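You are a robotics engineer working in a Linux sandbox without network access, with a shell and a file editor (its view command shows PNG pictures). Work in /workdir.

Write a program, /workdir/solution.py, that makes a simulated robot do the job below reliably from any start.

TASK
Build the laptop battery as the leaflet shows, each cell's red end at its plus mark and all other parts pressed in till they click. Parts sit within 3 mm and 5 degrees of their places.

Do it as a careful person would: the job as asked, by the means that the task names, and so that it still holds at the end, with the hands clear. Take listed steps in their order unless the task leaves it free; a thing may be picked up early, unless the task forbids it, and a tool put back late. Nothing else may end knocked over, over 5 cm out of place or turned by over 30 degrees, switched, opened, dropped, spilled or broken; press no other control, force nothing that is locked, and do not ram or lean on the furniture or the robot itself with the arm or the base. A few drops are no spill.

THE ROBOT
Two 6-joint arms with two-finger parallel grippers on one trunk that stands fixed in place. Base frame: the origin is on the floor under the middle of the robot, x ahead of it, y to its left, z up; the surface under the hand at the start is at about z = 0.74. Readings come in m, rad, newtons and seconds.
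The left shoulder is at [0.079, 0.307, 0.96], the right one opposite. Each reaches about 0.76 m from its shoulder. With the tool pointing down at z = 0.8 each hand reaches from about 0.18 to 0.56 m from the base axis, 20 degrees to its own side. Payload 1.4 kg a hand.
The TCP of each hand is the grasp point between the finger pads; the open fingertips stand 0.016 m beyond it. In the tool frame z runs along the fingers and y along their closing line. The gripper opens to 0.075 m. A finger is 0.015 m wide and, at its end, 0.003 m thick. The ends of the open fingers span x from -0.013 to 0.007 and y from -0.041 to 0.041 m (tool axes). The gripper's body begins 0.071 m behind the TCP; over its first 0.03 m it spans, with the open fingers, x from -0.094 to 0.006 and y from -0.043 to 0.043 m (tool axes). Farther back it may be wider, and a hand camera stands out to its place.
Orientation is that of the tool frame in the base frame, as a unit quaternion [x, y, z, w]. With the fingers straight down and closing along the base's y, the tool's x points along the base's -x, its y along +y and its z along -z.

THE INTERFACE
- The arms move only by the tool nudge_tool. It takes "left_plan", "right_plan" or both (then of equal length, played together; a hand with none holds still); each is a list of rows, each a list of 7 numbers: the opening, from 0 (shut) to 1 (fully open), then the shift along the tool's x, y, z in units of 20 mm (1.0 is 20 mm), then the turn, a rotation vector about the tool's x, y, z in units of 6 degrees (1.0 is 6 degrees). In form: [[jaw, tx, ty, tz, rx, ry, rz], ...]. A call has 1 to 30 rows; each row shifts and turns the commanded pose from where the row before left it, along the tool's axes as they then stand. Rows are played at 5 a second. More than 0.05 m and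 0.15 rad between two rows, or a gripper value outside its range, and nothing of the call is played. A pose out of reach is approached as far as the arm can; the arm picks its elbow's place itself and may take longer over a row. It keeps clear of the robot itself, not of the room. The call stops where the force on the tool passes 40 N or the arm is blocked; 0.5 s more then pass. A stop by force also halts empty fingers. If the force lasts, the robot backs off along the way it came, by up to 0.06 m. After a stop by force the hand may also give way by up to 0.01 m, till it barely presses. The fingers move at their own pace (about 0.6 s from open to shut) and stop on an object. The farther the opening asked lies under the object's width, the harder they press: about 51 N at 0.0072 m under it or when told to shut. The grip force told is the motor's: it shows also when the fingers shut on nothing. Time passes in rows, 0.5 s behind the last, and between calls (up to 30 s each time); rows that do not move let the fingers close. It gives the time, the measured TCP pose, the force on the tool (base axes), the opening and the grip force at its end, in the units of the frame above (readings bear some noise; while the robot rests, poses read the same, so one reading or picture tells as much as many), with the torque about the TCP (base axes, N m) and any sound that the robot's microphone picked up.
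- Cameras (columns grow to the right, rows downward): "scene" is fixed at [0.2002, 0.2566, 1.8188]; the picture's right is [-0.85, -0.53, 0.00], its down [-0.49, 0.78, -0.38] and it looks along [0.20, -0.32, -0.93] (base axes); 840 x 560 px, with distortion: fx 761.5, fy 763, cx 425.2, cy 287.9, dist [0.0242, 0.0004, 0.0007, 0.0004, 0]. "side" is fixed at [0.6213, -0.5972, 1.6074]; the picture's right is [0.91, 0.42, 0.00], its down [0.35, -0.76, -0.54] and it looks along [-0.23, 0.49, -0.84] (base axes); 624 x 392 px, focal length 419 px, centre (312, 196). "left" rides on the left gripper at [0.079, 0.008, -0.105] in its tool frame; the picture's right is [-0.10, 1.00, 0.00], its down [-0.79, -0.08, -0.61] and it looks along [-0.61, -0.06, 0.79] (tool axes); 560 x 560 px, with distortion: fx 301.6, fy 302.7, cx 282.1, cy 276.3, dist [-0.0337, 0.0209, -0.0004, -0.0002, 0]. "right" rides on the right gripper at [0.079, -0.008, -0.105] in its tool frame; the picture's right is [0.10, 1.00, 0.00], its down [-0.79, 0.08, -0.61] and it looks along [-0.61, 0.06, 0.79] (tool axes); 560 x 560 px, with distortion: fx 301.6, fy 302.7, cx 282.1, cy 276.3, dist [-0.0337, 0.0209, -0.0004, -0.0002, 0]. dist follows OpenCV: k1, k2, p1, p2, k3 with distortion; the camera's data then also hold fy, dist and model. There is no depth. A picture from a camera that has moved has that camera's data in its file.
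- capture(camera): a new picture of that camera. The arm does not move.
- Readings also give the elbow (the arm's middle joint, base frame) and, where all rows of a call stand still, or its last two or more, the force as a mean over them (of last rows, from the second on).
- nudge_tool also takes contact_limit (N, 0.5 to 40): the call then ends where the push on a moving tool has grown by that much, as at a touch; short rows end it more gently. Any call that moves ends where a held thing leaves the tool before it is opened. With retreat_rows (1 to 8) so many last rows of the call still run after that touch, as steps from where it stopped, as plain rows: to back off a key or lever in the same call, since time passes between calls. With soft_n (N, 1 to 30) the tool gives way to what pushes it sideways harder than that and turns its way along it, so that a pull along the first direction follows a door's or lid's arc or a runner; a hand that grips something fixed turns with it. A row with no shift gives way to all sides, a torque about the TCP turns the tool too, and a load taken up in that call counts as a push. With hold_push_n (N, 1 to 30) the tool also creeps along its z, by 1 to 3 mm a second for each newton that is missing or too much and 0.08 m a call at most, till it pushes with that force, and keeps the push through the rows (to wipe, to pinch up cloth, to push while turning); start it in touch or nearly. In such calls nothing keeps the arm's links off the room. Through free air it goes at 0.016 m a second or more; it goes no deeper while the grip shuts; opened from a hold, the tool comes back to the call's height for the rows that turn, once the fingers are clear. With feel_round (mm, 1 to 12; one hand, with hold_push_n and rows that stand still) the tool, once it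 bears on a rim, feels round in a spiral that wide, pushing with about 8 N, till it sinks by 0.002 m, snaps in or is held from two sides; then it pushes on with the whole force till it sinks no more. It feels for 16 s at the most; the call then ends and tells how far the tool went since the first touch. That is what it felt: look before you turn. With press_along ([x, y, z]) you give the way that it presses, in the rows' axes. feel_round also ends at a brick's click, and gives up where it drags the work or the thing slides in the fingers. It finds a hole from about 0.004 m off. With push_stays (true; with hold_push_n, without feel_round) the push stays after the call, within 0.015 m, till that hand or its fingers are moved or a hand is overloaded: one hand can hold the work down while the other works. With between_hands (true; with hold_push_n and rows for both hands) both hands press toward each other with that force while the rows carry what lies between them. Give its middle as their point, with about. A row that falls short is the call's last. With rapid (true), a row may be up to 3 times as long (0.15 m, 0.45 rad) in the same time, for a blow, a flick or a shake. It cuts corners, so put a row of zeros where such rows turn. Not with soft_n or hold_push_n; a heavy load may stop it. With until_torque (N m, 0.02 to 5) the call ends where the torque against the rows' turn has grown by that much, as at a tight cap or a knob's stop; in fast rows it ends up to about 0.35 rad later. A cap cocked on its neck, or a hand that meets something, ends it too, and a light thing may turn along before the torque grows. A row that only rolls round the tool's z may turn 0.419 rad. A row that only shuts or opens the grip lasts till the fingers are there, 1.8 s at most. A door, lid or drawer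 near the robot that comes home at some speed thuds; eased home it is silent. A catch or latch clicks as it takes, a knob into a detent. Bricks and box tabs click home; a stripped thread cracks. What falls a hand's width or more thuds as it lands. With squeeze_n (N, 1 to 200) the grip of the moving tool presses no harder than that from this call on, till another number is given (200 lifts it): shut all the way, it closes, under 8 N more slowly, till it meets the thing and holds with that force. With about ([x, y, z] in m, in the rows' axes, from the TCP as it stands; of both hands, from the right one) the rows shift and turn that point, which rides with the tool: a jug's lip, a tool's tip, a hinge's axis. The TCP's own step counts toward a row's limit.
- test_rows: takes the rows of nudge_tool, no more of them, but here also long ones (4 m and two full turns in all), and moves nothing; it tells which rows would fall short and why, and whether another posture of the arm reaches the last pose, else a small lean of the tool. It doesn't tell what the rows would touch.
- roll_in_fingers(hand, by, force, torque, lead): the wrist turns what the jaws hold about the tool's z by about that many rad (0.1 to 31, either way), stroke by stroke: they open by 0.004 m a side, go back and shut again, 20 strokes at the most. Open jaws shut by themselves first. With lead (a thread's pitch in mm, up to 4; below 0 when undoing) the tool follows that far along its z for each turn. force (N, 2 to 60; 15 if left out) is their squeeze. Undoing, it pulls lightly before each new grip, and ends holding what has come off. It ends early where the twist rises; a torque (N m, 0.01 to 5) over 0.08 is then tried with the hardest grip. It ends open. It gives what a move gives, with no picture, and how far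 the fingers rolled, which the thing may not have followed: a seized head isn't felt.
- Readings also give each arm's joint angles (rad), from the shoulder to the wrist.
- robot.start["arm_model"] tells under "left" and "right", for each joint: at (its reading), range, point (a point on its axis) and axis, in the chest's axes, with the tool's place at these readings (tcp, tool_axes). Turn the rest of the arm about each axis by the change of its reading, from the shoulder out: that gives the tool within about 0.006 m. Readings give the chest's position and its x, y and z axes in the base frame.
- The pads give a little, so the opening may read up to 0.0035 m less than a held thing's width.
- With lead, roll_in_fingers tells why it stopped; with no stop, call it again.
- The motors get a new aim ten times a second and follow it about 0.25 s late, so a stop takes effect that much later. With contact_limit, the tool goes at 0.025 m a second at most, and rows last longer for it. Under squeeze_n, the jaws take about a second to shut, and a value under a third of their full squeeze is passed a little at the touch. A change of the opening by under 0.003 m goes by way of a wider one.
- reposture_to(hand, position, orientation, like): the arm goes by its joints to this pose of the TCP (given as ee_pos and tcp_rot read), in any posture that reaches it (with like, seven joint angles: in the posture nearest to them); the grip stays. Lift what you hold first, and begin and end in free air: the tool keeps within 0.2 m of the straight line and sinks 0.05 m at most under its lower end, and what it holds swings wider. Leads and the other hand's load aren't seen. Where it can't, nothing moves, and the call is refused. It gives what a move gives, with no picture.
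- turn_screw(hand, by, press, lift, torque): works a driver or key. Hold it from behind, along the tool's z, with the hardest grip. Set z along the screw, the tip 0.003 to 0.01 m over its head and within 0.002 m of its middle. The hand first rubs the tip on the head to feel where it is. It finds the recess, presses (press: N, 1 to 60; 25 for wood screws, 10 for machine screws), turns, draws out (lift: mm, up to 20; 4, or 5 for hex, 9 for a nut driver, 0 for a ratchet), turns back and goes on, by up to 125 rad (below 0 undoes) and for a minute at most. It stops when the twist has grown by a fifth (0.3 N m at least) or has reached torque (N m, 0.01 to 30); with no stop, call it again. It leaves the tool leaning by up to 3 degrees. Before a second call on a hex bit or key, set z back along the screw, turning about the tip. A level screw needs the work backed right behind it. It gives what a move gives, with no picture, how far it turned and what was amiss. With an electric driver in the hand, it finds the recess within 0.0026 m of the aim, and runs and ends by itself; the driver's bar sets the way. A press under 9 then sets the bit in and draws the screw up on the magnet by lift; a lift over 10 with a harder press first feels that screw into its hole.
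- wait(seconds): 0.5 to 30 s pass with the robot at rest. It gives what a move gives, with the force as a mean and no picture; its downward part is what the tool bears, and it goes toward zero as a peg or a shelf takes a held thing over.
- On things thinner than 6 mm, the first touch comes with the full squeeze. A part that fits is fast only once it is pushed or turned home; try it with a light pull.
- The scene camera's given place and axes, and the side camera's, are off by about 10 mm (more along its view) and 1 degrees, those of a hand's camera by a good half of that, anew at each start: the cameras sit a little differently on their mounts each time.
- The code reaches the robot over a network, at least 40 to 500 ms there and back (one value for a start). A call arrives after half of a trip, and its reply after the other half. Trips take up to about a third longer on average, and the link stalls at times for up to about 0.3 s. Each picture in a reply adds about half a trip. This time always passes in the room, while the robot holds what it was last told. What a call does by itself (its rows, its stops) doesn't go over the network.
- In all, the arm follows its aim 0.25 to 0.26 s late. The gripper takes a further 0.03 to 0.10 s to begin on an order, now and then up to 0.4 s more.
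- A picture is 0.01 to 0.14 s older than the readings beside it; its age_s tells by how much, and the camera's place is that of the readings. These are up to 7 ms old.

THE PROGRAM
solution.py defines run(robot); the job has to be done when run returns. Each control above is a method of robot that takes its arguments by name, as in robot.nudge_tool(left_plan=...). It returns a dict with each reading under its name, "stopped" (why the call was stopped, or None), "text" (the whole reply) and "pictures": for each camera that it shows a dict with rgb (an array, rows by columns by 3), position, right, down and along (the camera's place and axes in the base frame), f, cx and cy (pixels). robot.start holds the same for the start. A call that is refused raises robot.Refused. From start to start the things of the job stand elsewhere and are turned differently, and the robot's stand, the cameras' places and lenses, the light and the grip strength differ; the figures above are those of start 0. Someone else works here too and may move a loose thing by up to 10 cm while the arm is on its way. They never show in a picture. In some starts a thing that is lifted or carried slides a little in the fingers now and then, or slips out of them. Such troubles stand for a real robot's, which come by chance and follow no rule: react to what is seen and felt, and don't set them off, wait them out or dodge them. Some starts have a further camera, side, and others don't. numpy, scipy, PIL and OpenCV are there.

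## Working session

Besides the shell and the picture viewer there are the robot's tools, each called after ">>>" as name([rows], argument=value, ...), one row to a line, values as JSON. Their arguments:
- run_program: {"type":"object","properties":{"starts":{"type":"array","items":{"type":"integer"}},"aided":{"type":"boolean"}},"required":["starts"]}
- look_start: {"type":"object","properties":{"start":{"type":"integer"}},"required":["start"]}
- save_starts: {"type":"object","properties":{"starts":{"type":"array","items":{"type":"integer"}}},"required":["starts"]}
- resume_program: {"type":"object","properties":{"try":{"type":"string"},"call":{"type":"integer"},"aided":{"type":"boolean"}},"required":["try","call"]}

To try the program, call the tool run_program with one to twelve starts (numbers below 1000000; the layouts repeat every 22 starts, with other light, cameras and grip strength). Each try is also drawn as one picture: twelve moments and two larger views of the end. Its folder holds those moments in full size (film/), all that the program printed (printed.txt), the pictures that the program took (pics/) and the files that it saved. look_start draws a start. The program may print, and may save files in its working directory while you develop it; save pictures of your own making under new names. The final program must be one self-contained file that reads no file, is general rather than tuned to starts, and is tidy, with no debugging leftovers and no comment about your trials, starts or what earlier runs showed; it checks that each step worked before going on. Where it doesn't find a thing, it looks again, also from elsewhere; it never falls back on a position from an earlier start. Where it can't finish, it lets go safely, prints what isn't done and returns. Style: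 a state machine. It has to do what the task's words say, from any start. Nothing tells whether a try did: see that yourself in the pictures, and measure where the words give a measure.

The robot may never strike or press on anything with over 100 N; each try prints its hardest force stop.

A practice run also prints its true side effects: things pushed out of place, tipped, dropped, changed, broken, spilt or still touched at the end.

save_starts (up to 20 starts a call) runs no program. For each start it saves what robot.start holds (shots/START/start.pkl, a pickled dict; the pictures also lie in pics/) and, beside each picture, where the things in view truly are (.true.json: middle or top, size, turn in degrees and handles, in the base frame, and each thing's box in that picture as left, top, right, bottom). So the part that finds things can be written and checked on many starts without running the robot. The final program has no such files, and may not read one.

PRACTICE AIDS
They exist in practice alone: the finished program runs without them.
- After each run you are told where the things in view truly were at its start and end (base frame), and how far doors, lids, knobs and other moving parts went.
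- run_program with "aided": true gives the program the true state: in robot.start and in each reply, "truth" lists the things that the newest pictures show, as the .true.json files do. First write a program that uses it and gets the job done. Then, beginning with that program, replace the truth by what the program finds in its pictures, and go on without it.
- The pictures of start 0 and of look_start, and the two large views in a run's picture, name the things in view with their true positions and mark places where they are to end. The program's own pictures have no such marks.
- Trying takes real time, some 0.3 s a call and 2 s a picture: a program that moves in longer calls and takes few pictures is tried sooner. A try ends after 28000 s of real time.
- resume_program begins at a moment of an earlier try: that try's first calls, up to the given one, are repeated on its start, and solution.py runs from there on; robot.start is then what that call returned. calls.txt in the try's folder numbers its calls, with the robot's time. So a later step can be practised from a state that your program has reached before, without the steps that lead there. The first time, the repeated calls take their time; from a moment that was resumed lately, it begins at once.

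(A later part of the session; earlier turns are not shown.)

```bash
cd /workdir && wc -l src/*.py && cat opts.txt && cat build.py && cat src/m_job.py
```

```text
   195 src/a_base.py
    60 src/b_cam.py
   204 src/c_track.py
    82 src/d_grip.py
   102 src/e_parts.py
   232 src/f_see.py
    76 src/f_table.py
   150 src/g_cal.py
   252 src/h_arm.py
   193 src/k_plan.py
   626 src/m_job.py
  2172 total
dict(truth=1,views=1,time=4200)
import glob as _g, os as _o
_t=''.join(open(f).read() for f in sorted(_g.glob('/workdir/src/*.py')))
if not _o.path.exists('/workdir/prog.py') or open('/workdir/prog.py').read()!=_t:
    open('/workdir/prog.%d.tmp'%_o.getpid(),'w').write(_t); _o.replace('/workdir/prog.%d.tmp'%_o.getpid(),'/workdir/prog.py')


# ---------------------------------------------------------------- the job

class GiveUp(Exception):
    """The job cannot be finished."""


HERE = np.eye(4)
SIDES = {"left": 1, "right": -1}
DRILL = (((-0.04, 0.06, 0.15), 0, 0), ((-0.01, 0.08, 0.08), -90, 0), ((0.0, 0.0, 0.06), -40, 10),
         ((0.0, 0.05, 0.06), 0, 20), ((0.0, 0.10, 0.07), 45, 0), ((0.0, 0.03, 0.06), -90, 20))
SWEEP = ([(x, 0.1) for x in (-0.15, 0.0, 0.13, 0.25)] + [(x, 0.3) for x in (0.25, 0.13, 0.0, -0.15)]
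         + [(x, 0.46) for x in (-0.13, 0.0, 0.13)])
FINE = np.r_[0.5 * MM, 0.5 * MM, 1.2 * MM, 0.7 * DEGREE, 0.7 * DEGREE, 0.3 * DEGREE]
COARSE = FINE * [2.5, 2.5, 1, 2, 2, 4]
SURE, SLIDE = 0.25, 1.6 * MM


def proud(kind, offset):
    """How far the highest end of a part stands over its seat, from its pose relative to the seat."""
    return offset[2, 3] + abs(offset[2, :2]) @ kind.size[:2] / 2


def misfit(kind, offset):
    """How far the ends of a part lie beside or over their places, from its pose relative to the seat."""
    ends = np.outer((-0.5, 0.5), kind.size * [1, 0, 0])
    return np.linalg.norm(np.maximum(apply(offset, ends) - ends, [-1, -1, 0]), axis=1).max()


class Workplace:
    """The arms, what is known of the things before them, and the skills that the states are made of."""

    def __init__(self, robot):
        self.robot, self.estimate, self.ear = robot, Estimate(), Ear()
        self.arms = [Arm(robot, hand, self.estimate, self.ear) for hand in ("left", "right")]
        self.estimate.share([arm.calibration.span for arm in self.arms], doubt(40, 40, 8, 0.3, 0.3, 5))
        self.jig, self.tray, self.mark = (Mark(self.estimate) for _ in range(3))
        self.table, self.loose, self.fitted = None, [], []
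        self.pick, self.hold, self.mistaken, self.failures, self.demand = None, None, [], [], 1.0

    # ------------------------------------------------------------ what stands where

    def built(self, frame=HERE):
        return [(TRAY, frame)] + [(seat.kind.shape, frame @ seat.pose) for seat in self.fitted]

    def bodies(self, but=None):
        loose = [(part.kind.shape, part.pose) for part in self.loose if part is not but]
        return self.built(self.tray.pose) + [(JIG, self.jig.pose)] + loose

    def around(self, but=None):
        return Surroundings(self.table, self.bodies(but), self.failures)

    def held_pose(self):
        return self.arm.pose @ inv(self.hold)

    def holding(self):
        width = self.pick.width
        return max(0.4 * width, width - 4.5 * MM) < self.arm.opening < width + 2 * MM

    # ------------------------------------------------------------ moving about

    def use(self, arm):
        """Work with this arm from now on, the other one parked."""
        if arm is not self.arm:
            self.park()
            self.arm = arm

    def park(self):
        side = SIDES[self.arm.hand]
        self.travel(pose(pointing(side * 35), (0.24, side * 0.43, TABLE_Z + 0.23)))

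    def travel(self, goal):
        """Go to a pose by the lowest way that clears all things."""
        arm, start = self.arm, self.arm.pose
        points = finger_points(max(arm.opening, arm.jaw * FULL_OPENING))
        if self.hold is not None:
            points = np.vstack([points, apply(inv(self.hold), self.pick.part.kind.shape.corners)])
        ways = []
        for height in (0.055, 0.08, 0.11, 0.15) if self.table else (0.15,):
            ends = [arm.within_reach(shifted(T, UP * max(TABLE_Z + height - apply(T, points)[:, 2].min(), 0))) for T in (start, goal)]
            first, last = arm.kin.solve(arm.calibration.as_read(np.array(ends)))
            way = np.array([arm.calibration.true_pose(first + s * (last - first), 0 * first) for s in np.linspace(0, 1, 25)])
            cost = 100 * height + 1000 * max(-arm.room(way).min(), 0)
            if self.table:
                lowest = placed(way, points)[..., 2].min() - TABLE_Z
                cost += self.around().cost(way, points, 0.015).max() + 2000 * max(0.045 - lowest, 0)
            ways.append((cost, ends))
        up, over = min(ways, key=lambda way: way[0])[1]
        if gap(start, up)[0] > 4 * MM:
            arm.line(up, 0.02)
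        if gap(over, goal)[0] > 4 * MM:
            arm.swing(over)
            arm.line(goal, 0.02)
        else:
            arm.swing(goal)

    def rise(self, height):
        self.arm.line(self.arm.within_reach(shifted(self.arm.pose, UP * height)))

    def vantage(self, arm, point, height, turn=0.0, ahead=1.0):
        """A pose from which the camera sees a point of the table from that height, as steeply as it can."""
        roll, pitch = choices(np.arange(-90, 91, 15.0), np.arange(-20, 41, 5.0))
        R = pointing(np.angle(complex(*(point - arm.kin.base)[:2]), deg=True) + roll, pitch)
        sight = R @ arm.mount[:3, :3] @ [0.0, -0.35, 1.0]
        poses = pose(R, point + sight * height / sight[:, 2:] - R @ arm.mount[:3, 3])
        cost = abs(pitch + 10) + 0.2 * abs(roll - turn) + 1e3 * (arm.room(poses) < 0.1) + 1e3 * (poses[:, 0, 3] > ahead)
        if self.table:
            cost += 40 * self.around().cost(poses, finger_points(FULL_OPENING), 0.02)
        return poses[cost.argmin()] if cost.min() < 1e3 else None

    # ------------------------------------------------------------ looking

    def look(self, others=()):
        """A picture by the working hand, which also brings the tray's place and the calibration up to date."""
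        view, others = self.arm.look(), list(others)
        if self.hold is not None:
            others.append((self.pick.part.kind.shape, self.held_pose()))
        a = self.estimate.observe(self.arm, view, self.tray, self.built(), [(JIG, self.jig.pose)] + others, 0, 0.45)
        b = self.estimate.observe(self.arm, view, self.jig, [(JIG, HERE)], self.built(self.tray.pose) + others, 0, 0.45)
        say("  look", a, b, untwist(inv(self.jig.pose) @ self.tray.pose)[[0, 1, 5]] * [1e3, 1e3, 57.3], view=view)
        return view

    def lock_on(self, guess, first):
        """Find the tray with the working hand's camera, from several places if need be."""
        arm = self.arm
        views = [View(self.robot.start["pictures"][arm.hand])]
        for turn, x, y, height in ((0, 0, 0, 0.3), (-25, 0, 0.05, 0.36), (25, 0.1, 0, 0.4), (0, -0.1, 0.1, 0.4), (0, 0, -0.1, 0.4)):
            T = self.vantage(arm, guess + (x, SIDES[arm.hand] * y, 0), height, turn)
            if T is None:
                continue
            self.travel(T)
            view = arm.look()
            views.append(view)
            arm.mount, share = fit_mount(views, arm.told_mount, arm.opening)
            view.T, view.hidden = arm.pose @ arm.mount, gripper_mask(view, arm.mount, arm.opening)
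            if share < 0.5 or len(views) < 3:
                continue
            T, share = find_tray(view, 3.0)
            say("  tray", arm.hand, share, T[:3, 3], yaw_of(T))
            if share > 0.55 and (first or gap(T, self.jig.pose)[0] < 0.1 and gap(T, self.jig.pose)[1] < 0.5):
                if first:
                    self.jig.put(pose(rot_z(yaw_of(T)), (*T[:2, 3], TABLE_Z + TRAY_FLOOR)), 0, 0)
                    self.tray.put(self.jig.pose, 0.5 * MM, 0.2 * DEGREE)
                self.estimate.take(arm, self.jig, inv(arm.pose) @ T, np.linalg.inv(doubt(2, 2, 2, 0.7, 0.7, 0.7)))
                return
        raise GiveUp("the tray is not in sight")

    def calibrate(self):
        """Look at the tray from many postures, so as to learn the arm's faults and the camera's colours."""
        arm, side, balances = self.arm, SIDES[self.arm.hand], []
        for (x, y, z), yaw, pitch in DRILL:
            T = arm.within_reach(pose(pointing(side * yaw, pitch), np.r_[self.jig.pose[:2, 3], TABLE_Z] + (x, side * y, z)))
            if arm.room(T) > 0.04:
                arm.swing(T)
                balances.append(colour_balance(self.look(), self.jig.pose))
        arm.balance = np.nanmedian(balances, 0)

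    def spot_parts(self, kind, views, count, rests):
        """Add up to so many parts of a kind, resting in one of these ways, that the views show and that are not yet known."""
        table, parts, least = self.table, [], SURE * self.demand
        unlikely = (table.jig if kind.directed else table.bulky) | (table.heights > 0.03)
        for barred, demand in ((unlikely, least), (table.jig | ~unlikely | ~table.grown(table.mat, 0.025), 2 * SURE)):

            def allowed(places):
                return ~table.at(barred | table.beyond, places) & ~covered(self.loose + parts + self.mistaken, places, 5 * MM)

            found = [(sure * (0.55 if kind.pale and table.at(table.grown(table.racks, 0.004), T[:3, 3]) else 1), T)
                     for rest in rests for sure, T in find_parts(kind, views, count, allowed, rest)]
            found.sort(key=lambda fit: -fit[0])
            say("  found", kind.name, *[np.r_[sure, T[:2, 3], T[2, 2]] for sure, T in found[:count + 2]])
            parts += [Part(kind, table.resting(kind, T), doubtful=sure < 2 * least) for sure, T in found[:count - len(parts)] if sure > demand]
            if len(parts) == count or kind.pale and self.demand == 1:
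                break
        self.loose += parts
        return parts

    def locate(self, reach=0.0):
        """Measure where the part to be picked lies; false if it is not there. With a reach, it is sought and judged anew."""
        arm, part = self.arm, self.pick.part
        kind, view = part.kind, self.look([(part.kind.shape, part.pose)])
        others, T = self.bodies(part), self.mark.pose
        sure, seen = fit_part(view, kind, T, others)
        if reach and sure < 0.7:
            for rest in kind.rests if sure < 0.5 else kind.rests[1:]:
                U = self.table.resting(kind, self.mark.pose @ pose(rest)) if rest is not kind.rests[0] else self.mark.pose
                fit = fit_part(view, kind, match_part(view, kind, U, reach, np.arange(-24, 25, 8)), others)
                if U[2, 2] > -0.5 and fit[0] > sure + 0.15 * (rest is not kind.rests[0]):
                    (sure, seen), T = fit, U
        say("  locate", sure, untwist(inv(self.mark.pose) @ seen) * ([1e3] * 3 + [57.3] * 3), shown=[(kind.shape, seen)])
        if reach and sure < (1.6 if kind is PAD else 1) * SURE * self.demand:
            return False
        if sure > SURE / 2 and (gap(seen, self.mark.pose)[0] > 4 * MM or gap(seen, self.mark.pose)[1] > 5 * DEGREE):
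            turn = rotvec(seen[:3, :3] @ T[:3, :3].T)[2]
            self.mark.put(pose(rot_z(turn) @ T[:3, :3], view.on_plane(view.project(seen[:3, 3]), T[2, 3])), 4 * MM, 5 * DEGREE)
        in_tool = inv(arm.pose) @ self.mark.pose
        ray = unit(in_tool[:3, 3] - arm.mount[:3, 3])
        noise = carry(in_tool) @ doubt(0.1, 0.1, 0.1, 0.5, 0.5, 0.5) @ carry(in_tool).T
        noise[:3, :3] += np.outer(ray, ray) * (8 * MM) ** 2
        share = self.estimate.observe(arm, view, self.mark, [(kind.shape, HERE)], others, noise, 0.4)
        say("  share", share)
        part.pose = self.mark.pose
        return sure > SURE / 2 or share > 0.6

    def watch_hold(self):
        """Look at the held part and note where it sits in the fingers; gives how far it has slid along their pads.

        The depth and tilt of a small part do not show from here, so they stay as they were when it was gripped."""
        view, kind, P = self.look(), self.pick.part.kind, self.held_pose()
        view.T = self.arm.pose @ self.arm.mount
        across = self.arm.pose[:3, 1]
        up = P[:3, abs(P[2, :3]).argmax()] if kind is not CELL else np.cross(P[:3, 0], across)
        frame = pose(np.c_[unit(np.cross(across, up)), across, unit(np.cross(np.cross(across, up), across))], P[:3, 3])
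        rest = (0.4, 2, 1, 1.5, 0.4) if kind is LID else (0.3, 0.02, 0.1, 0.05, 0.3)
        fits = [fit_motion(view, [(kind.shape, P)], self.bodies(), frame, doubt(size, *rest), reaches)
                for size, reaches in ((0.7, [2, 2]), (3, [10, 4, 2]))]
        M, share, _ = fits[int(fits[1][2][0, 0] > 1.6 * fits[0][2][0, 0])]
        say("  hold", share, untwist(inv(frame) @ M @ frame) * ([1e3] * 3 + [57.3] * 3), [round(f[2][0, 0] * 1e-6) for f in fits], shown=[(kind.shape, M @ P)])
        if share < 0.12:
            return np.inf
        self.hold = inv(M @ P) @ self.arm.pose
        return 0.0 if kind is LID else abs((inv(frame) @ M @ frame)[0, 3])

    def inspect(self, seat):
        """How sure a new picture makes it that the seat's part is there, and its pose relative to the seat."""
        view = self.look([(seat.kind.shape, self.tray.pose @ seat.pose)])
        T = self.tray.pose @ seat.pose
        sure, seen = fit_part(view, seat.kind, T, self.bodies())
        say("  inspect", sure, untwist(inv(T) @ seen) * ([1e3] * 3 + [57.3] * 3), shown=[(seat.kind.shape, seen)])
        return sure, inv(T) @ seen

    # ------------------------------------------------------------ touching

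    def lower(self, goal, height):
        """Bring the held part down to that height over the goal, if nothing stops it; gives the height reached."""
        self.arm.line(shifted(goal @ self.hold, UP * height), 0.003, push=(0, 0, 0))
        say("  lowered", goal=goal)
        return self.held_pose()[2, 3] - goal[2, 3]

    def sinks(self, goal):
        """Whether the held part, going down from where it is, passes the rim and gets to where it is let go."""
        kind = self.pick.part.kind
        for height in sorted({max(kind.rim - 5.5 * MM, kind.drop), kind.drop}, reverse=True):
            nearer = shifted(goal, (self.held_pose() - goal)[:3, 3] * [0.5, 0.5, 0])
            caught = self.lower(nearer, height) > min(height + 2.7 * MM, kind.rim - 1.5 * MM)
            if caught or self.unclicked() < 0:
                return self.unclicked() < 0
        return True

    def rub(self, goal, ways):
        """Slide the held part along the rim under a light weight, in each of some ways; true when it sinks in."""
        arm, landed, force = self.arm, self.held_pose()[2, 3], 0.7
        for way in ways:
            for _ in range(5):
                offset = (self.held_pose() - goal)[:3, 3] @ way
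                if offset > 1.7 * MM:
                    break
                aim = shifted(goal, way * (offset + MM) + UP * (landed - MM - goal[2, 3])) @ self.hold
                arm.play(arm.joints([blend(arm.pose, aim, s) for s in (0.5, 1)]), [way * force * s - 2.5 * UP for s in (0.7, 1)])
< truncated lines 279-332 >
..., [-UP * force / 2, 0 * UP])
        self.tray.loosen(0.7 * MM, 0.3 * DEGREE)
        self.rise(0.02)
        say("  tapped")
        return self.ear.fast > fast

    def square(self, seat):
        """Pinch the lid and the tray under it together: their sides come flush, and the lid drops over the parts."""
        T = self.stand_over(seat, (0, -0.025, 0.025, -0.05, 0.05), 3.5 * MM - seat.pose[2, 3], 0.072)
        self.arm.line(T, 0.006)
        self.arm.settle(T, COARSE, tries=2)
        self.arm.set_opening(0, 6)
        say("  pinched", self.arm.opening)
        self.arm.set_opening(0.072)
        self.tray.loosen(1.5 * MM, 0.6 * DEGREE)
        self.rise(0.04)

    def unclicked(self):
        """How many of the fitted parts have popped loose, going by the sounds."""
        return sum(seat.kind is not CELL for seat in self.fitted) - self.ear.fast

    def press_again(self, last, spare=0):
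        """Press on the fitted parts, those nearest to a seat first, till as many have clicked as should, and some to spare."""
        kinds = [seat.kind for seat in self.fitted]
        open_to_view = self.fitted[kinds.index(LID) if LID in kinds else 0:]
        near = sorted((seat for seat in open_to_view if seat.kind is not CELL), key=last.distance)
        for seats, forces in ((near[:4], (6, 11)), (near, (9, 16))):
            for seat in seats:
                if self.unclicked() + spare > 0:
                    say("  again", seat.kind.name, seat.pose[1, 3] * 1e3)
                    self.tap(seat, 0, forces)


class Job(Workplace):
    """The state machine. Each state is a method that returns the next state, or None at the end."""

    def __init__(self, robot):
        super().__init__(robot)
        self.seats, self.way, self.lost_at = list(LEAFLET), None, None
        self.tries = self.attempts = self.jolts = self.pops = 0

    def run(self, state):
        while state:
            say("STATE", state.__name__, job=self)
            try:
                state = state()
            except GiveUp as reason:
                print(f"Giving up: {reason}.")
                state = self.abandon
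            except (Jolt, self.robot.Refused, ValueError) as trouble:
                say("  JOLT", repr(trouble), trouble=trouble)
                state = self.recover

    def survey(self):
        """Find the tray, calibrate each arm on it and look over the table."""
        T, share = find_tray(View(self.robot.start["pictures"]["scene"]), 0.7)
        guess, views = np.r_[T[:2, 3] if share > 0.55 else (0.42, 0.0), TABLE_Z], []
        for first, arm in zip((True, False), self.arms[::-1]):
            self.use(arm)
            self.lock_on(guess, first)
            self.calibrate()
            guess = np.r_[self.jig.pose[:2, 3], TABLE_Z]
            for x, y in SWEEP:
                T = self.vantage(arm, guess + (x, SIDES[arm.hand] * y, 0), 0.28 if y < 0.4 else 0.32, ahead=guess[0] + 0.14)
                if T is not None:
                    self.travel(T)
                    views.append(self.look())
        say("  views", views=views)
        self.table = Table(views, self.jig.pose)
        kinds = [seat.kind for seat in self.seats]
        self.table.racks &= ~covered(self.spot_parts(LID, views, 1, LID.rests), self.table.grid, 5 * MM)
        for kind in dict.fromkeys(kind for kind in kinds if kind is not LID):
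            self.spot_parts(kind, views, kinds.count(kind), kind.rests[:1])
        self.table.carve(views, [(part.kind.shape, part.pose) for part in self.loose])
        return self.choose

    def choose(self):
        """Pick the part, the arm and the grip for the next seat."""
        if self.unclicked() > 0 and not any(part.askew for part in self.loose):
            return self.mend
        if not self.seats:
            return self.finish
        seat, self.tries, self.pick = self.seats[0], self.tries + 1, None
        if self.tries > 20:
            raise GiveUp(f"the {seat.kind.name} would not go in")
        bound = 300.0
        for part in [part for part in self.loose if part.askew] or self.loose:
            for arm in sorted(self.arms, key=lambda arm: arm is not self.arm) if part.kind is seat.kind else ():
                change = 3 * (arm is not self.arm)
                pick = Pick(arm, part, seat, self.tray.pose, self.around(part), bound - change)
                if pick.cost < bound - change:
                    self.pick, bound = pick, pick.cost + change
        say("  pick", pick=self.pick)
        return self.approach if self.pick else self.search

    def search(self):
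        """Look for a part of the kind that is needed: first where one was lost, then all over the table."""
        kind, middle = self.seats[0].kind, np.r_[self.jig.pose[:2, 3], TABLE_Z]
        near = middle if self.lost_at is None else np.r_[self.lost_at[:2], TABLE_Z]
        points = [middle + (x, side * y, 0) for x, y in SWEEP for side in (1, -1) if y < 0.4]
        points = [near, near] + sorted(points, key=lambda point: np.linalg.norm(point - near))
        views = []
        for number, point in enumerate(points):
            arms = sorted(self.arms, key=lambda arm: np.linalg.norm((point - arm.kin.base)[:2]) + 0.1 * (arm is not self.arm))
            T = self.vantage(arms[0], point, 0.27, 40 * (-1) ** (number + self.tries))
            if T is not None:
                self.use(arms[0])
                self.arm.jaw = 1.0
                self.travel(T)
                views = views[-3:] + [self.look()]
                if number and self.spot_parts(kind, views, 1, kind.rests):
                    break
        else:
            self.mistaken, self.demand, self.tries = [], 0.75 * self.demand, self.tries + 4
        self.lost_at = None
        return self.choose

    def lose(self, place):
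        """Strike the part that was to be picked off the list, and seek it round that place."""
        self.loose, self.hold, self.lost_at = [part for part in self.loose if part is not self.pick.part], None, place
        return self.search

    def approach(self):
        """Bring the open hand over the part and make sure that it is still there."""
        pick, before = self.pick, self.pick.part.pose
        self.use(pick.arm)
        self.arm.jaw = pick.opening / FULL_OPENING
        self.mark.put(before, 5 * MM, 5 * DEGREE)
        self.travel(backed(before @ pick.grip, 0.05))
        if not self.locate(0.015):
            self.mistaken += [pick.part] if pick.part.kind.pale else []
            return self.lose(before[:3, 3])
        moved, turned = gap(before, pick.part.pose)
        return self.choose if moved > 0.01 or turned > 12 * DEGREE else self.grip

    def grip(self):
        """Lower the fingers round the part, shut them and lift it."""
        arm, pick, part = self.arm, self.pick, self.pick.part
        clear = (part.kind.size[2] - part.kind.lift + 7 * MM) / -(part.pose @ pick.grip)[2, 2]
        arm.line(backed(part.pose @ pick.grip, clear))
        if not self.locate():
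            arm.line(backed(arm.pose, 0.04))
            return self.lose(part.pose[:3, 3])
        arm.settle(backed(part.pose @ pick.grip, clear), COARSE, tries=2)
        arm.line(part.pose @ pick.grip, 0.004)
        arm.settle(part.pose @ pick.grip, COARSE, tries=2)
        if gap(arm.pose, part.pose @ pick.grip)[0] > 7 * MM:
            raise Jolt("the fingers do not get round the part")
        arm.set_opening(0, 5)
        arm.set_opening(0)
        seen = inv(arm.pose) @ part.pose
        say("  gripped", arm.opening, untwist(inv(part.pose @ pick.grip) @ arm.pose) * ([1e3] * 3 + [57.3] * 3))
        if not self.holding():
            arm.set_opening(pick.opening)
            arm.line(backed(arm.pose, 0.04))
            self.failures.append(part.pose @ pick.grip)
            return self.lose(part.pose[:3, 3])
        across = seen[:3, pick.axis]
        seen = pose(rot(np.cross(across * np.sign(across[1]), (0, 1, 0)))) @ shifted(seen, (0, 0, -0.012))
        self.hold = inv(shifted(seen, (0, -seen[1, 3], 0.011 if part.kind is CELL else 0.012)))
        self.loose.remove(part)
        self.rise(0.03)
        slid = self.watch_hold()
        return self.carry if pick.direct and not part.askew and slid < SLIDE else self.set_down

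    def carry(self):
        """Take the part over its seat."""
        seat = self.seats[0]
        costs = seating_costs(self.arm, seat, self.tray.pose, self.hold[None], self.around())[0]
        if costs.min() > 3 * DETOUR:
            return self.set_down
        self.way, self.attempts, self.pops = seat.ways[costs.argmin()], 0, self.ear.pops
        self.travel(shifted(self.tray.pose @ self.way @ self.hold, UP * (seat.kind.rim + 0.02)))
        return self.insert if self.watch_hold() < SLIDE else self.set_down

    def insert(self):
        """Aim the part at its seat and let it in; where it catches on the rim, feel for the opening."""
        arm, kind = self.arm, self.seats[0].kind
        self.attempts += 1
        arm.line(shifted(self.tray.pose @ self.way @ self.hold, UP * (kind.rim + 7 * MM)), 0.006)
        if self.watch_hold() > SLIDE or self.attempts > 4:
            return self.set_down
        goal = self.tray.pose @ self.way
        arm.line(shifted(goal @ self.hold, UP * (kind.rim + 3 * MM)), 0.004)
        arm.settle(shifted(goal @ self.hold, UP * (kind.rim + 2 * MM)), FINE, inv(self.hold)[:3, 3], 3)
        say("  settled", goal=goal)
        self.tray.loosen(1.5 * MM, 0.6 * DEGREE)
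        if kind.drop > kind.rim or self.sinks(goal):
            return self.release
        miss = (inv(goal) @ self.held_pose())[:2, 3]
        along, across = (-np.sign(miss[k] + 1e-9) * goal[:3, k] * [1, 1, 0] for k in (0, 1))
        ways = [across, along, -across, -along] if abs(miss[1]) > 0.4 * abs(miss[0]) else [along, across, -along, -across]
        return self.release if self.rub(goal, ways[:2 * self.attempts]) else self.insert

    def release(self):
        """Let the part go in its seat."""
        kind = self.seats[0].kind
        self.let_go(kind.slack, max(kind.size[2] - kind.lift + 0.014, 0.02))
        return self.check

    def set_down(self):
        """Stand the part on a free spot of the mat, to be gripped anew."""
        arm, part = self.arm, self.pick.part
        spot = free_spot(self.pick, self.hold, self.seats[0], self.arms, self.tray.pose, self.around())
        if spot is None:
            raise GiveUp(f"there is no room to put the {part.kind.name} down")
        self.travel(shifted(spot @ self.hold, UP * 0.03))
        self.watch_hold()
        arm.line(shifted(spot @ self.hold, UP * 0.008))
        self.lower(spot, -4 * MM)
        left = self.held_pose()
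        self.let_go(0.01, 0.03)
        self.loose.append(Part(part.kind, pose(spot[:3, :3], (*left[:2, 3], spot[2, 3]))))
        return self.choose

    def check(self):
        """See that the part stands in its seat."""
        seat = self.seats[0]
        sure, offset = self.inspect(seat)
        if seat.kind is LID:
            for _ in range(2):
                self.square(seat)
                sure, offset = self.inspect(seat)
                if proud(seat.kind, offset) < 4 * MM:
                    break
            if proud(seat.kind, offset) > 4 * MM or self.unclicked() > 0:
                return self.take_back
            return self.tick_off if self.unclicked() < 0 else self.press
        near = sure > SURE / 2 and np.linalg.norm(offset[:2, 3]) < 6 * MM
        if seat.kind is not CELL:
            return self.tick_off if self.unclicked() < 0 else self.press if near else self.take_back
        if sure < SURE or misfit(CELL, offset) > 3 * MM:
            self.tap(seat, 0, (4, 8))
            sure, offset = self.inspect(seat)
        return self.tick_off if sure > SURE / 2 and misfit(CELL, offset) < 4.5 * MM else self.take_back

    def press(self):
        """Press the part in till it clicks."""
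        seat = self.seats[0]
        end = min(max(seat.kind.size[0] / 2 - 0.012, 0), 0.06)
        for along, forces in ((0, (6, 11, 16)), (-end, (8, 16)), (end, (8, 16)), (0, (12, 24))):
            if self.tap(seat, along, forces) or self.unclicked() < 0:
                return self.tick_off
            self.inspect(seat)
        if self.ear.pops > self.pops and seat.kind is not LID:
            self.press_again(seat, 1)
        return self.tick_off if self.unclicked() < 0 else self.take_back

    def mend(self):
        """Press in again what has popped loose."""
        self.press_again(self.fitted[-1])
        if self.unclicked() > 0:
            print("A part was heard to pop loose, but none clicked when pressed again.")
            self.ear.snaps += self.unclicked()
        return self.choose

    def take_back(self):
        """Count a part that is not home as loose again."""
        seat = self.seats[0]
        self.loose.append(Part(seat.kind, shifted(self.tray.pose @ self.way, UP * 3 * MM), askew=True))
        return self.choose

    def tick_off(self):
        self.fitted.append(self.seats.pop(0))
        self.tries, self.failures, self.mistaken, self.demand = 0, [], [], 1.0
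        return self.choose

    def recover(self):
        """Go on after a move that was stopped."""
        self.jolts += 1
        if self.jolts > 40 or self.table is None:
            raise GiveUp("the arm keeps being stopped")
        if self.hold is not None and not self.holding():
            return self.lose(self.arm.pose[:3, 3])
        picking = self.pick and self.pick.part in self.loose
        self.failures += [self.pick.part.pose @ self.pick.grip if picking else self.arm.pose] * 2
        if self.hold is None and self.arm.jaw == 0 and self.arm.opening > 2 * MM:
            self.arm.set_opening(self.arm.opening + 0.01)
        self.rise(0.03)
        return self.choose if self.hold is None else self.set_down

    def abandon(self):
        """Put down what is held, take the hand away and tell what is left to do."""
        print("Not done:", ", ".join(seat.kind.name for seat in self.seats))
        for step in (self.set_down, self.put_on_tray, self.park):
            try:
                if self.hold is not None or step == self.park:
                    step()
            except (GiveUp, Jolt, self.robot.Refused, ValueError) as trouble:
                print(f"While letting go: {trouble}.")
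        return None

    def put_on_tray(self):
        """With no room elsewhere, lay the held part on the tray over its seat."""
        goal = self.tray.pose @ self.seats[0].pose
        goal = pose(self.held_pose()[:3, :3], goal[:3, 3])
        self.travel(shifted(goal @ self.hold, UP * 0.04))
        self.lower(goal, self.seats[0].kind.rim)
        self.let_go(0.01, 0.04)

    def finish(self):
        self.park()
        print("The battery is built.")
        return None


def say(*words, **more):
    pass


def run(robot):
    job = Job(robot)
    job.run(job.survey)
```

```bash
cd /workdir && sed -n 265,345p src/m_job.py; cat src/k_plan.py
```

```text
            force = max(0.7, force - 0.8)
        return False

    def let_go(self, slack, height):
        """Open the fingers and draw them off."""
        self.arm.relax()
        self.hold = None
        self.arm.set_opening(self.pick.width + slack)
        say("  opened")
        self.rise(height)

    def stand_over(self, seat, alongs, height, opening, turns=(0, 180)):
        """Bring the handier arm over a seat; gives the pose at which the fingertips are that high over its middle."""
        along, turn, pitch = choices(alongs, turns, np.arange(-36, 37, 6))
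        frame = self.tray.pose @ seat.pose
        R = pointing(yaw_of(frame) / DEGREE + turn, pitch)
        poses = pose(R, apply(frame, np.c_[along, 0 * along, height + 0 * along])) @ pose(None, -fingertip(R))
        cost = 0.25 * abs(pitch) + 100 * abs(along) + self.around().cost(shifted(poses, UP * 3 * MM), finger_points(opening), 1.5 * MM)
        change = 14 * np.minimum(np.linalg.norm(R - self.arm.pose[:3, :3], axis=(1, 2)), 1)
        costs = np.array([cost + reach_cost(arm, poses, shifted(poses, UP * 0.04)) + (change if arm is self.arm else 20) for arm in self.arms])
        if not np.isfinite(costs.min()):
            raise Jolt("out of reach")
        hand, best = np.unravel_index(costs.argmin(), costs.shape)
        in_tray = inv(self.tray.pose) @ poses[best]
        self.use(self.arms[hand])
        self.arm.jaw = opening / FULL_OPENING
        over = pose(poses[best, :3, :3], (*poses[best, :2, 3], max(poses[best, 2, 3], frame[2, 3]) + 0.028))
        if gap(self.arm.pose, over)[0] > 0.025 or gap(self.arm.pose, over)[1] > 0.15:
            self.travel(over)
            self.look([] if seat in self.fitted else [(seat.kind.shape, frame)])
        return self.tray.pose @ in_tray

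    def tap(self, seat, along, forces):
        """Press on the seat's part with the shut fingertips, harder and harder; true if it clicks."""
        fast = self.ear.fast
        T = self.stand_over(seat, [along], seat.kind.size[2] / 2, 0.0, range(0, 360, 30 if seat.kind is LID else 180))
        arm, tip = self.arm, fingertip(T)
        arm.line(shifted(T, UP * (min(seat.kind.rim, 8 * MM) + 4 * MM)))
        if arm.opening > 2 * MM:
            arm.set_opening(0)
        arm.line(shifted(T, UP * 5 * MM), 0.004, push=(0, 0, 0))
        if np.linalg.norm((apply(arm.pose, tip) - apply(T, tip))[:2]) > 1.5 * MM:
            arm.settle(shifted(T, UP * 6 * MM), COARSE * [1, 1, 2, 1, 1, 1], tip, 2)
        arm.line(T, 0.003, push=-UP)
        for force in forces:
            arm.play(arm.joints([T]) * 2, [-UP * force] * 2)
            say("  tap", force, (apply(arm.pose, tip) - apply(T, tip)) * 1e3)
            if self.ear.fast > fast:
                break
        arm.play(arm.joints([T]) * 2, [-UP * force / 2, 0 * UP])
        self.tray.loosen(0.7 * MM, 0.3 * DEGREE)
        self.rise(0.02)
        say("  tapped")
        return self.ear.fast > fast

    def square(self, seat):
        """Pinch the lid and the tray under it together: their sides come flush, and the lid drops over the parts."""
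        T = self.stand_over(seat, (0, -0.025, 0.025, -0.05, 0.05), 3.5 * MM - seat.pose[2, 3], 0.072)
        self.arm.line(T, 0.006)
        self.arm.settle(T, COARSE, tries=2)
        self.arm.set_opening(0, 6)
        say("  pinched", self.arm.opening)
        self.arm.set_opening(0.072)
        self.tray.loosen(1.5 * MM, 0.6 * DEGREE)
        self.rise(0.04)

    def unclicked(self):
        """How many of the fitted parts have popped loose, going by the sounds."""
        return sum(seat.kind is not CELL for seat in self.fitted) - self.ear.fast

    def press_again(self, last, spare=0):
        """Press on the fitted parts, those nearest to a seat first, till as many have clicked as should, and some to spare."""
        kinds = [seat.kind for seat in self.fitted]
        open_to_view = self.fitted[kinds.index(LID) if LID in kinds else 0:]
        near = sorted((seat for seat in open_to_view if seat.kind is not CELL), key=last.distance)
        for seats, forces in ((near[:4], (6, 11)), (near, (9, 16))):
            for seat in seats:
                if self.unclicked() + spare > 0:
                    say("  again", seat.kind.name, seat.pose[1, 3] * 1e3)
                    self.tap(seat, 0, forces)



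# ---------------------------------------------------------------- planning (costs are in points; 30 is a detour)

DETOUR = 30.0


def finger_points(opening):
    """Points on the fingers (tool frame), for one opening or a stack of them."""
    z, share, side, outer = choices(np.array([16, 12, 6, -1, -10, -22, -38, -50, -62]) * MM, np.linspace(0, 1, 4), (-1, 1), (0, 1))
    thick, back = finger_section(z)
    y = side * (np.asarray(opening)[..., None] / 2 + outer * thick)
    return np.stack(np.broadcast_arrays(back + share * (FINGER_FRONT - back), y, z), -1)


def fingertip(R):
    """The lowest point of the shut fingertips (tool frame), for one orientation or a stack of them."""
    x = 1.5 * MM - 5.4 * MM * np.clip(R[..., 2, 0] / 0.2, -1, 1)
    return np.stack([x, 0 * x, 0 * x + TIP], -1)


def bulk_points():
    """Points on the gripper's body and its camera (tool frame)."""
    slabs = [choices(np.linspace(-0.094, 0.006, 6), np.linspace(-half, half, count), [z])
             for half, count, z in ((0.045, 5, -0.071), (0.08, 8, -0.1), (0.05, 4, -0.16))]
    slabs += [choices([x], (-0.03, 0.0, 0.03), [z]) for x, z in ((0.062, -0.118), (0.079, -0.105), (0.094, -0.094), (0.108, -0.115))]
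    return np.vstack([np.stack(slab, -1) for slab in slabs])


BULK = bulk_points()


def backed(T, distance):
    """Tool poses, drawn back along the fingers."""
    return shifted(T, -distance * T[..., :3, 2])


def reach_cost(arm, poses, others):
    room = np.minimum(arm.room(poses), arm.room(others))
    return np.where(room > 0.03, 60 * np.maximum(0.2 - room, 0), np.inf)


def table_cost(heights):
    """The cost of sets of points (the last axis) on the gripper's body coming near the table."""
    lowest = heights.min(-1) - TABLE_Z
    return np.maximum(0.012 - lowest, 0) * 500 + np.maximum(0.003 - lowest, 0) * 15000


class Surroundings:
    """What the hand may run into: the table's maps, posed shapes, and whatever made it fail at some poses before."""

    def __init__(self, table, bodies, failures):
        self.table, self.bodies, self.failures = table, bodies, failures

    def crowding(self, P, margin, radius=0.0):
        """The cost of sets of balls (the last axis but one) coming within the margin of the bodies."""
        cost, low, high = np.zeros(P.shape[:-2]), P.reshape(-1, 3).min(0), P.reshape(-1, 3).max(0)
        near = P[..., 2] < TABLE_Z + 0.04 + margin + radius
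        for shape, T in self.bodies:
            corners = apply(T, shape.corners)
            if (corners.max(0) > low - margin - radius).all() and (corners.min(0) < high + margin + radius).all():
                beyond = abs(apply(inv(T), P[near]) - (shape.least + shape.most) / 2) - shape.size / 2
                if shape.round:
                    beyond[:, 1:] = np.hypot(*(beyond[:, 1:] + shape.size[1:] / 2).T)[:, None] - shape.size[1] / 2
                away = np.full(near.shape, np.inf)
                away[near] = beyond.max(1) - radius
                away = away.min(-1)
                cost += 8 * np.clip(1 - away / margin, 0, 1) + 12 * np.clip(-away / MM, 0, 5)
        return cost

    def cost(self, poses, points, margin):
        """The cost of the hand, with these further points, standing at each of the poses."""
        fingers, body = placed(poses, points), placed(poses, BULK)
        P = np.concatenate([fingers, body], -2)
        near_beam = np.maximum(0.02 - beam_gap(fingers), 0)
        height, cost = P[..., 2] - TABLE_Z, 400 * near_beam + 20000 * np.maximum(near_beam - 0.014, 0)
        cost += table_cost(body[..., 2] - self.table.RACK * self.table.at(self.table.racks, body))
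        for heights, weight in ((self.table.heights, 1000), (self.table.near_heights, 300)):
            top = self.table.at(heights, P)
            cost += weight * np.clip(np.where(top > 0, top + 0.005 - height, 0).max(-1), 0, 0.04)
        for T in self.failures:
            cost += 12 * np.exp(-((poses - T) ** 2 / [0.3, 0.3, 0.3, 0.08 ** 2]).sum((-1, -2)))
        return cost + self.crowding(fingers, margin) + self.crowding(body, 3 * MM, 7 * MM)


class Part:
    """A loose part; whether it may not stand level, and whether it may be something else."""

    def __init__(self, kind, T, askew=False, doubtful=False):
        self.kind, self.pose, self.askew, self.doubtful = kind, T, askew, doubtful


class Grips:
    """The ways to grip a part: the tool's pose in the part's frame before (pick) and after (hold) the fingers shut.

    Some let a toppled part be stood up; by the others it can only be moved as it lies.
    Those that lean far scoop up a thin part at the end of the arm's reach."""

    PITCHES, SCOOPS = np.r_[np.arange(-54, 55, 6), -51, 51], (-51, -46, -41, 41, 46, 51)

    def __init__(self, kind, P):
        rows, upright, height = [], P[2, 2] > 0.9, abs(P[2, :3]) @ kind.size
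        level = np.argsort(abs(P[2, :3]))[:2]
        for axis, run in zip(level, kind.size[level[::-1]]):
            if kind.size[axis] < 0.07:
                skews = np.array([0, -5, 5, -10, 10, -18, 18, -25, 25][:9 if run > kind.size[axis] else 3])
                alongs = np.array([0, -0.5, 0.5, -1, 1]) * (run / 2 - 0.012) if run > 0.035 else [0] if upright else [-run / 6, run / 6]
                rows.append(np.stack(choices([axis], [run], (0, 180), self.PITCHES, alongs, skews, (0, -5, 5), (12, 6)), 1))
                if upright and kind.size[axis] < 0.008:
                    rows.append(np.stack(choices([axis], [run], (0, 180), self.PITCHES[3:16], alongs[:3], skews[:5], self.SCOOPS, [14]), 1))
        axis, run, flip, pitch, along, skew, lean, slack = np.vstack(rows).T
        self.axis = axis = axis.astype(int)
        self.width = kind.size[axis]
        self.opening = np.minimum(self.width / np.cos(skew * DEGREE) + 0.025 * abs(np.tan(skew * DEGREE)) + slack * MM, FULL_OPENING)
        heading = np.degrees(np.arctan2(P[1, axis], P[0, axis])) - 90 + flip
        scoop = abs(lean) > 5
        self.fit_to_seat = upright & ~scoop & (axis == 1) & (abs(pitch) <= 30) & (abs(skew) <= 10) & (abs(along) < 0.06)
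        lift = np.minimum(kind.lift, np.select([self.fit_to_seat, scoop, abs(pitch) > 45], [1, 2 * MM, 0.45 * height], height / 4))

        def tool(skew, lean):
            R = pointing(heading + skew, pitch, lean)
            lowest = placed(pose(R), finger_points(self.opening)[:, :16])[..., 2].min(1)
            place = P[:3, 3] - R @ [1 * MM, 0, 13 * MM] + along[:, None] * pointing(heading)[..., 0]
            place[:, 2] = P[2, 3] - height / 2 + lift - lowest
            return inv(P) @ pose(R, place)

        self.pick, self.hold = tool(skew, lean), tool(0 * skew, 0 * lean)
        self.cost = (0.25 * abs(pitch) + 0.02 * np.maximum(abs(pitch) - 30, 0) ** 2 + abs(skew) * (0.3 + 6 * run) + 0.8 * abs(lean) + 30 * scoop
                     + 40 * abs(along) / run + 1.2 * np.maximum(12 - (self.opening - self.width) / MM, 0) + 5 * (axis != 1))
        standing = shifted(self.hold, UP * (TABLE_Z + kind.size[2] / 2))
        tips = placed(standing, finger_points(self.width)[:, :16])[..., 2].min(1) - TABLE_Z
        erecting = np.where(axis == kind.long, table_cost(placed(standing, BULK)[..., 2]) + 5000 * np.maximum(MM - tips, 0), np.inf)
        self.stands = upright | (erecting < DETOUR)
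        self.cost += 0 if upright else np.where(self.stands, erecting, 2 * DETOUR)


def seating_costs(arm, seat, tray, holds, around=None):
    """For each hold and each way into the seat, what it costs; with around, the neighbours count too."""
    kind = seat.kind
    poses = shifted(tray @ seat.ways @ holds[:, None], UP * kind.drop)
    cost = seat.costs + reach_cost(arm, poses, shifted(poses, UP * (kind.rim + 0.02)))
    cost += 0.3 * np.degrees(np.arccos(np.clip(-holds[:, None, 2, 2], -1, 1)))
    return cost + (around.cost(poses, finger_points(kind.size[1] + kind.slack), 1.5 * MM) if around else 0)


class Pick:
    """The cheapest way for an arm to take a part to a seat, at once (direct) or by way of a free spot."""

    def __init__(self, arm, part, seat, tray, around, bound):
        self.arm, self.part, self.cost = arm, part, bound
        grips = Grips(part.kind, part.pose)
        poses = part.pose @ grips.pick
        own = grips.cost + reach_cost(arm, poses, backed(poses, 0.05))
        least = np.full(len(own), DETOUR)
        k = grips.fit_to_seat & (own < bound)
        least[k] = np.minimum(seating_costs(arm, seat, tray, grips.hold[k]).min(1), DETOUR)
        for k in np.array_split(np.argsort(own + least), len(least) // 120):
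            if (own + least)[k[0]] >= self.cost:
                break
            seating = np.where(least[k] < DETOUR, seating_costs(arm, seat, tray, grips.hold[k], around).min(1), np.inf)
            risk = around.cost(poses[k], finger_points(grips.opening[k]), 4 * MM)
            cost = own[k] + np.where(part.doubtful & (risk > 20), np.inf, risk) + np.minimum(seating, DETOUR)
            if cost.min() < self.cost:
                best, self.cost, self.direct = k[cost.argmin()], cost.min(), seating[cost.argmin()] < DETOUR
                self.grip, self.opening, self.axis = grips.pick[best], grips.opening[best], grips.axis[best]
                self.width = part.kind.size[self.axis]
                self.rest = np.eye(3) if grips.stands[best] else part.pose[:3, :3]


def free_spot(pick, hold, seat, arms, tray, around):
    """Where to put a held part so that one of the arms can take it to its seat, or stand it up, from there."""
    arm, kind, table = pick.arm, seat.kind, around.table
    x, y, yaw = choices(np.arange(-0.18, 0.2, 0.02), np.arange(-0.24, 0.25, 0.04), np.arange(0, 360, 30))
    spots = tray @ pose(Rotation.from_euler("z", yaw[:, None], degrees=True).as_matrix() @ pick.rest, np.c_[x, y, 0 * x])
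    spots[:, 2, 3] = TABLE_Z + abs(pick.rest[2]) @ kind.size / 2
    body = np.stack(choices(*(np.linspace(-size / 2, size / 2, 2 + int(size / 0.012)) for size in kind.size)), -1)
    bare = table.mat & ~table.grown(table.racks | table.jig, 0.02) & ~table.grown(table.clutter, 0.012)
    cost = reach_cost(arm, spots @ hold, shifted(spots @ hold, UP * 0.03)) + 20 * np.hypot(x, y) + 60 * np.maximum(0.3 - spots[:, 0, 3], 0)
    k = np.isfinite(cost) & table.at(bare, placed(spots, body)).all(1)
    if not k.any():
        return None
    spots, cost = spots[k], cost[k] + 3 * around.crowding(placed(spots[k], body), 0.03)
    grips, onward, next_grips = Grips(kind, pose(pick.rest, UP * TABLE_Z)), np.full(len(spots), 3 * DETOUR), 0 * spots + hold
    upright = pick.rest[2, 2] > 0.9
    k = np.nonzero((grips.fit_to_seat if upright else grips.stands) & (abs(grips.pick - grips.hold).max((1, 2)) < 1e-6))[0]
    for other in arms if len(k) else ():
        after = grips.cost[k] + 4 * (other is not arm) + (seating_costs(other, seat, tray, grips.hold[k], around).min(1) if upright else 0)
        for grip, price in zip(grips.pick[k][np.argsort(after)[:24]], np.sort(after)):
            price = price + reach_cost(other, spots @ grip, backed(spots @ grip, 0.05))
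            next_grips[price < onward], onward = grip, np.minimum(onward, price)
    k = np.argsort(cost + onward)[:400]
    cost = cost[k] + onward[k] + sum(around.cost(spots[k] @ T, finger_points(pick.width + 0.012), 6 * MM) for T in (hold, next_grips[k]))
    return spots[k[cost.argmin()]]
```

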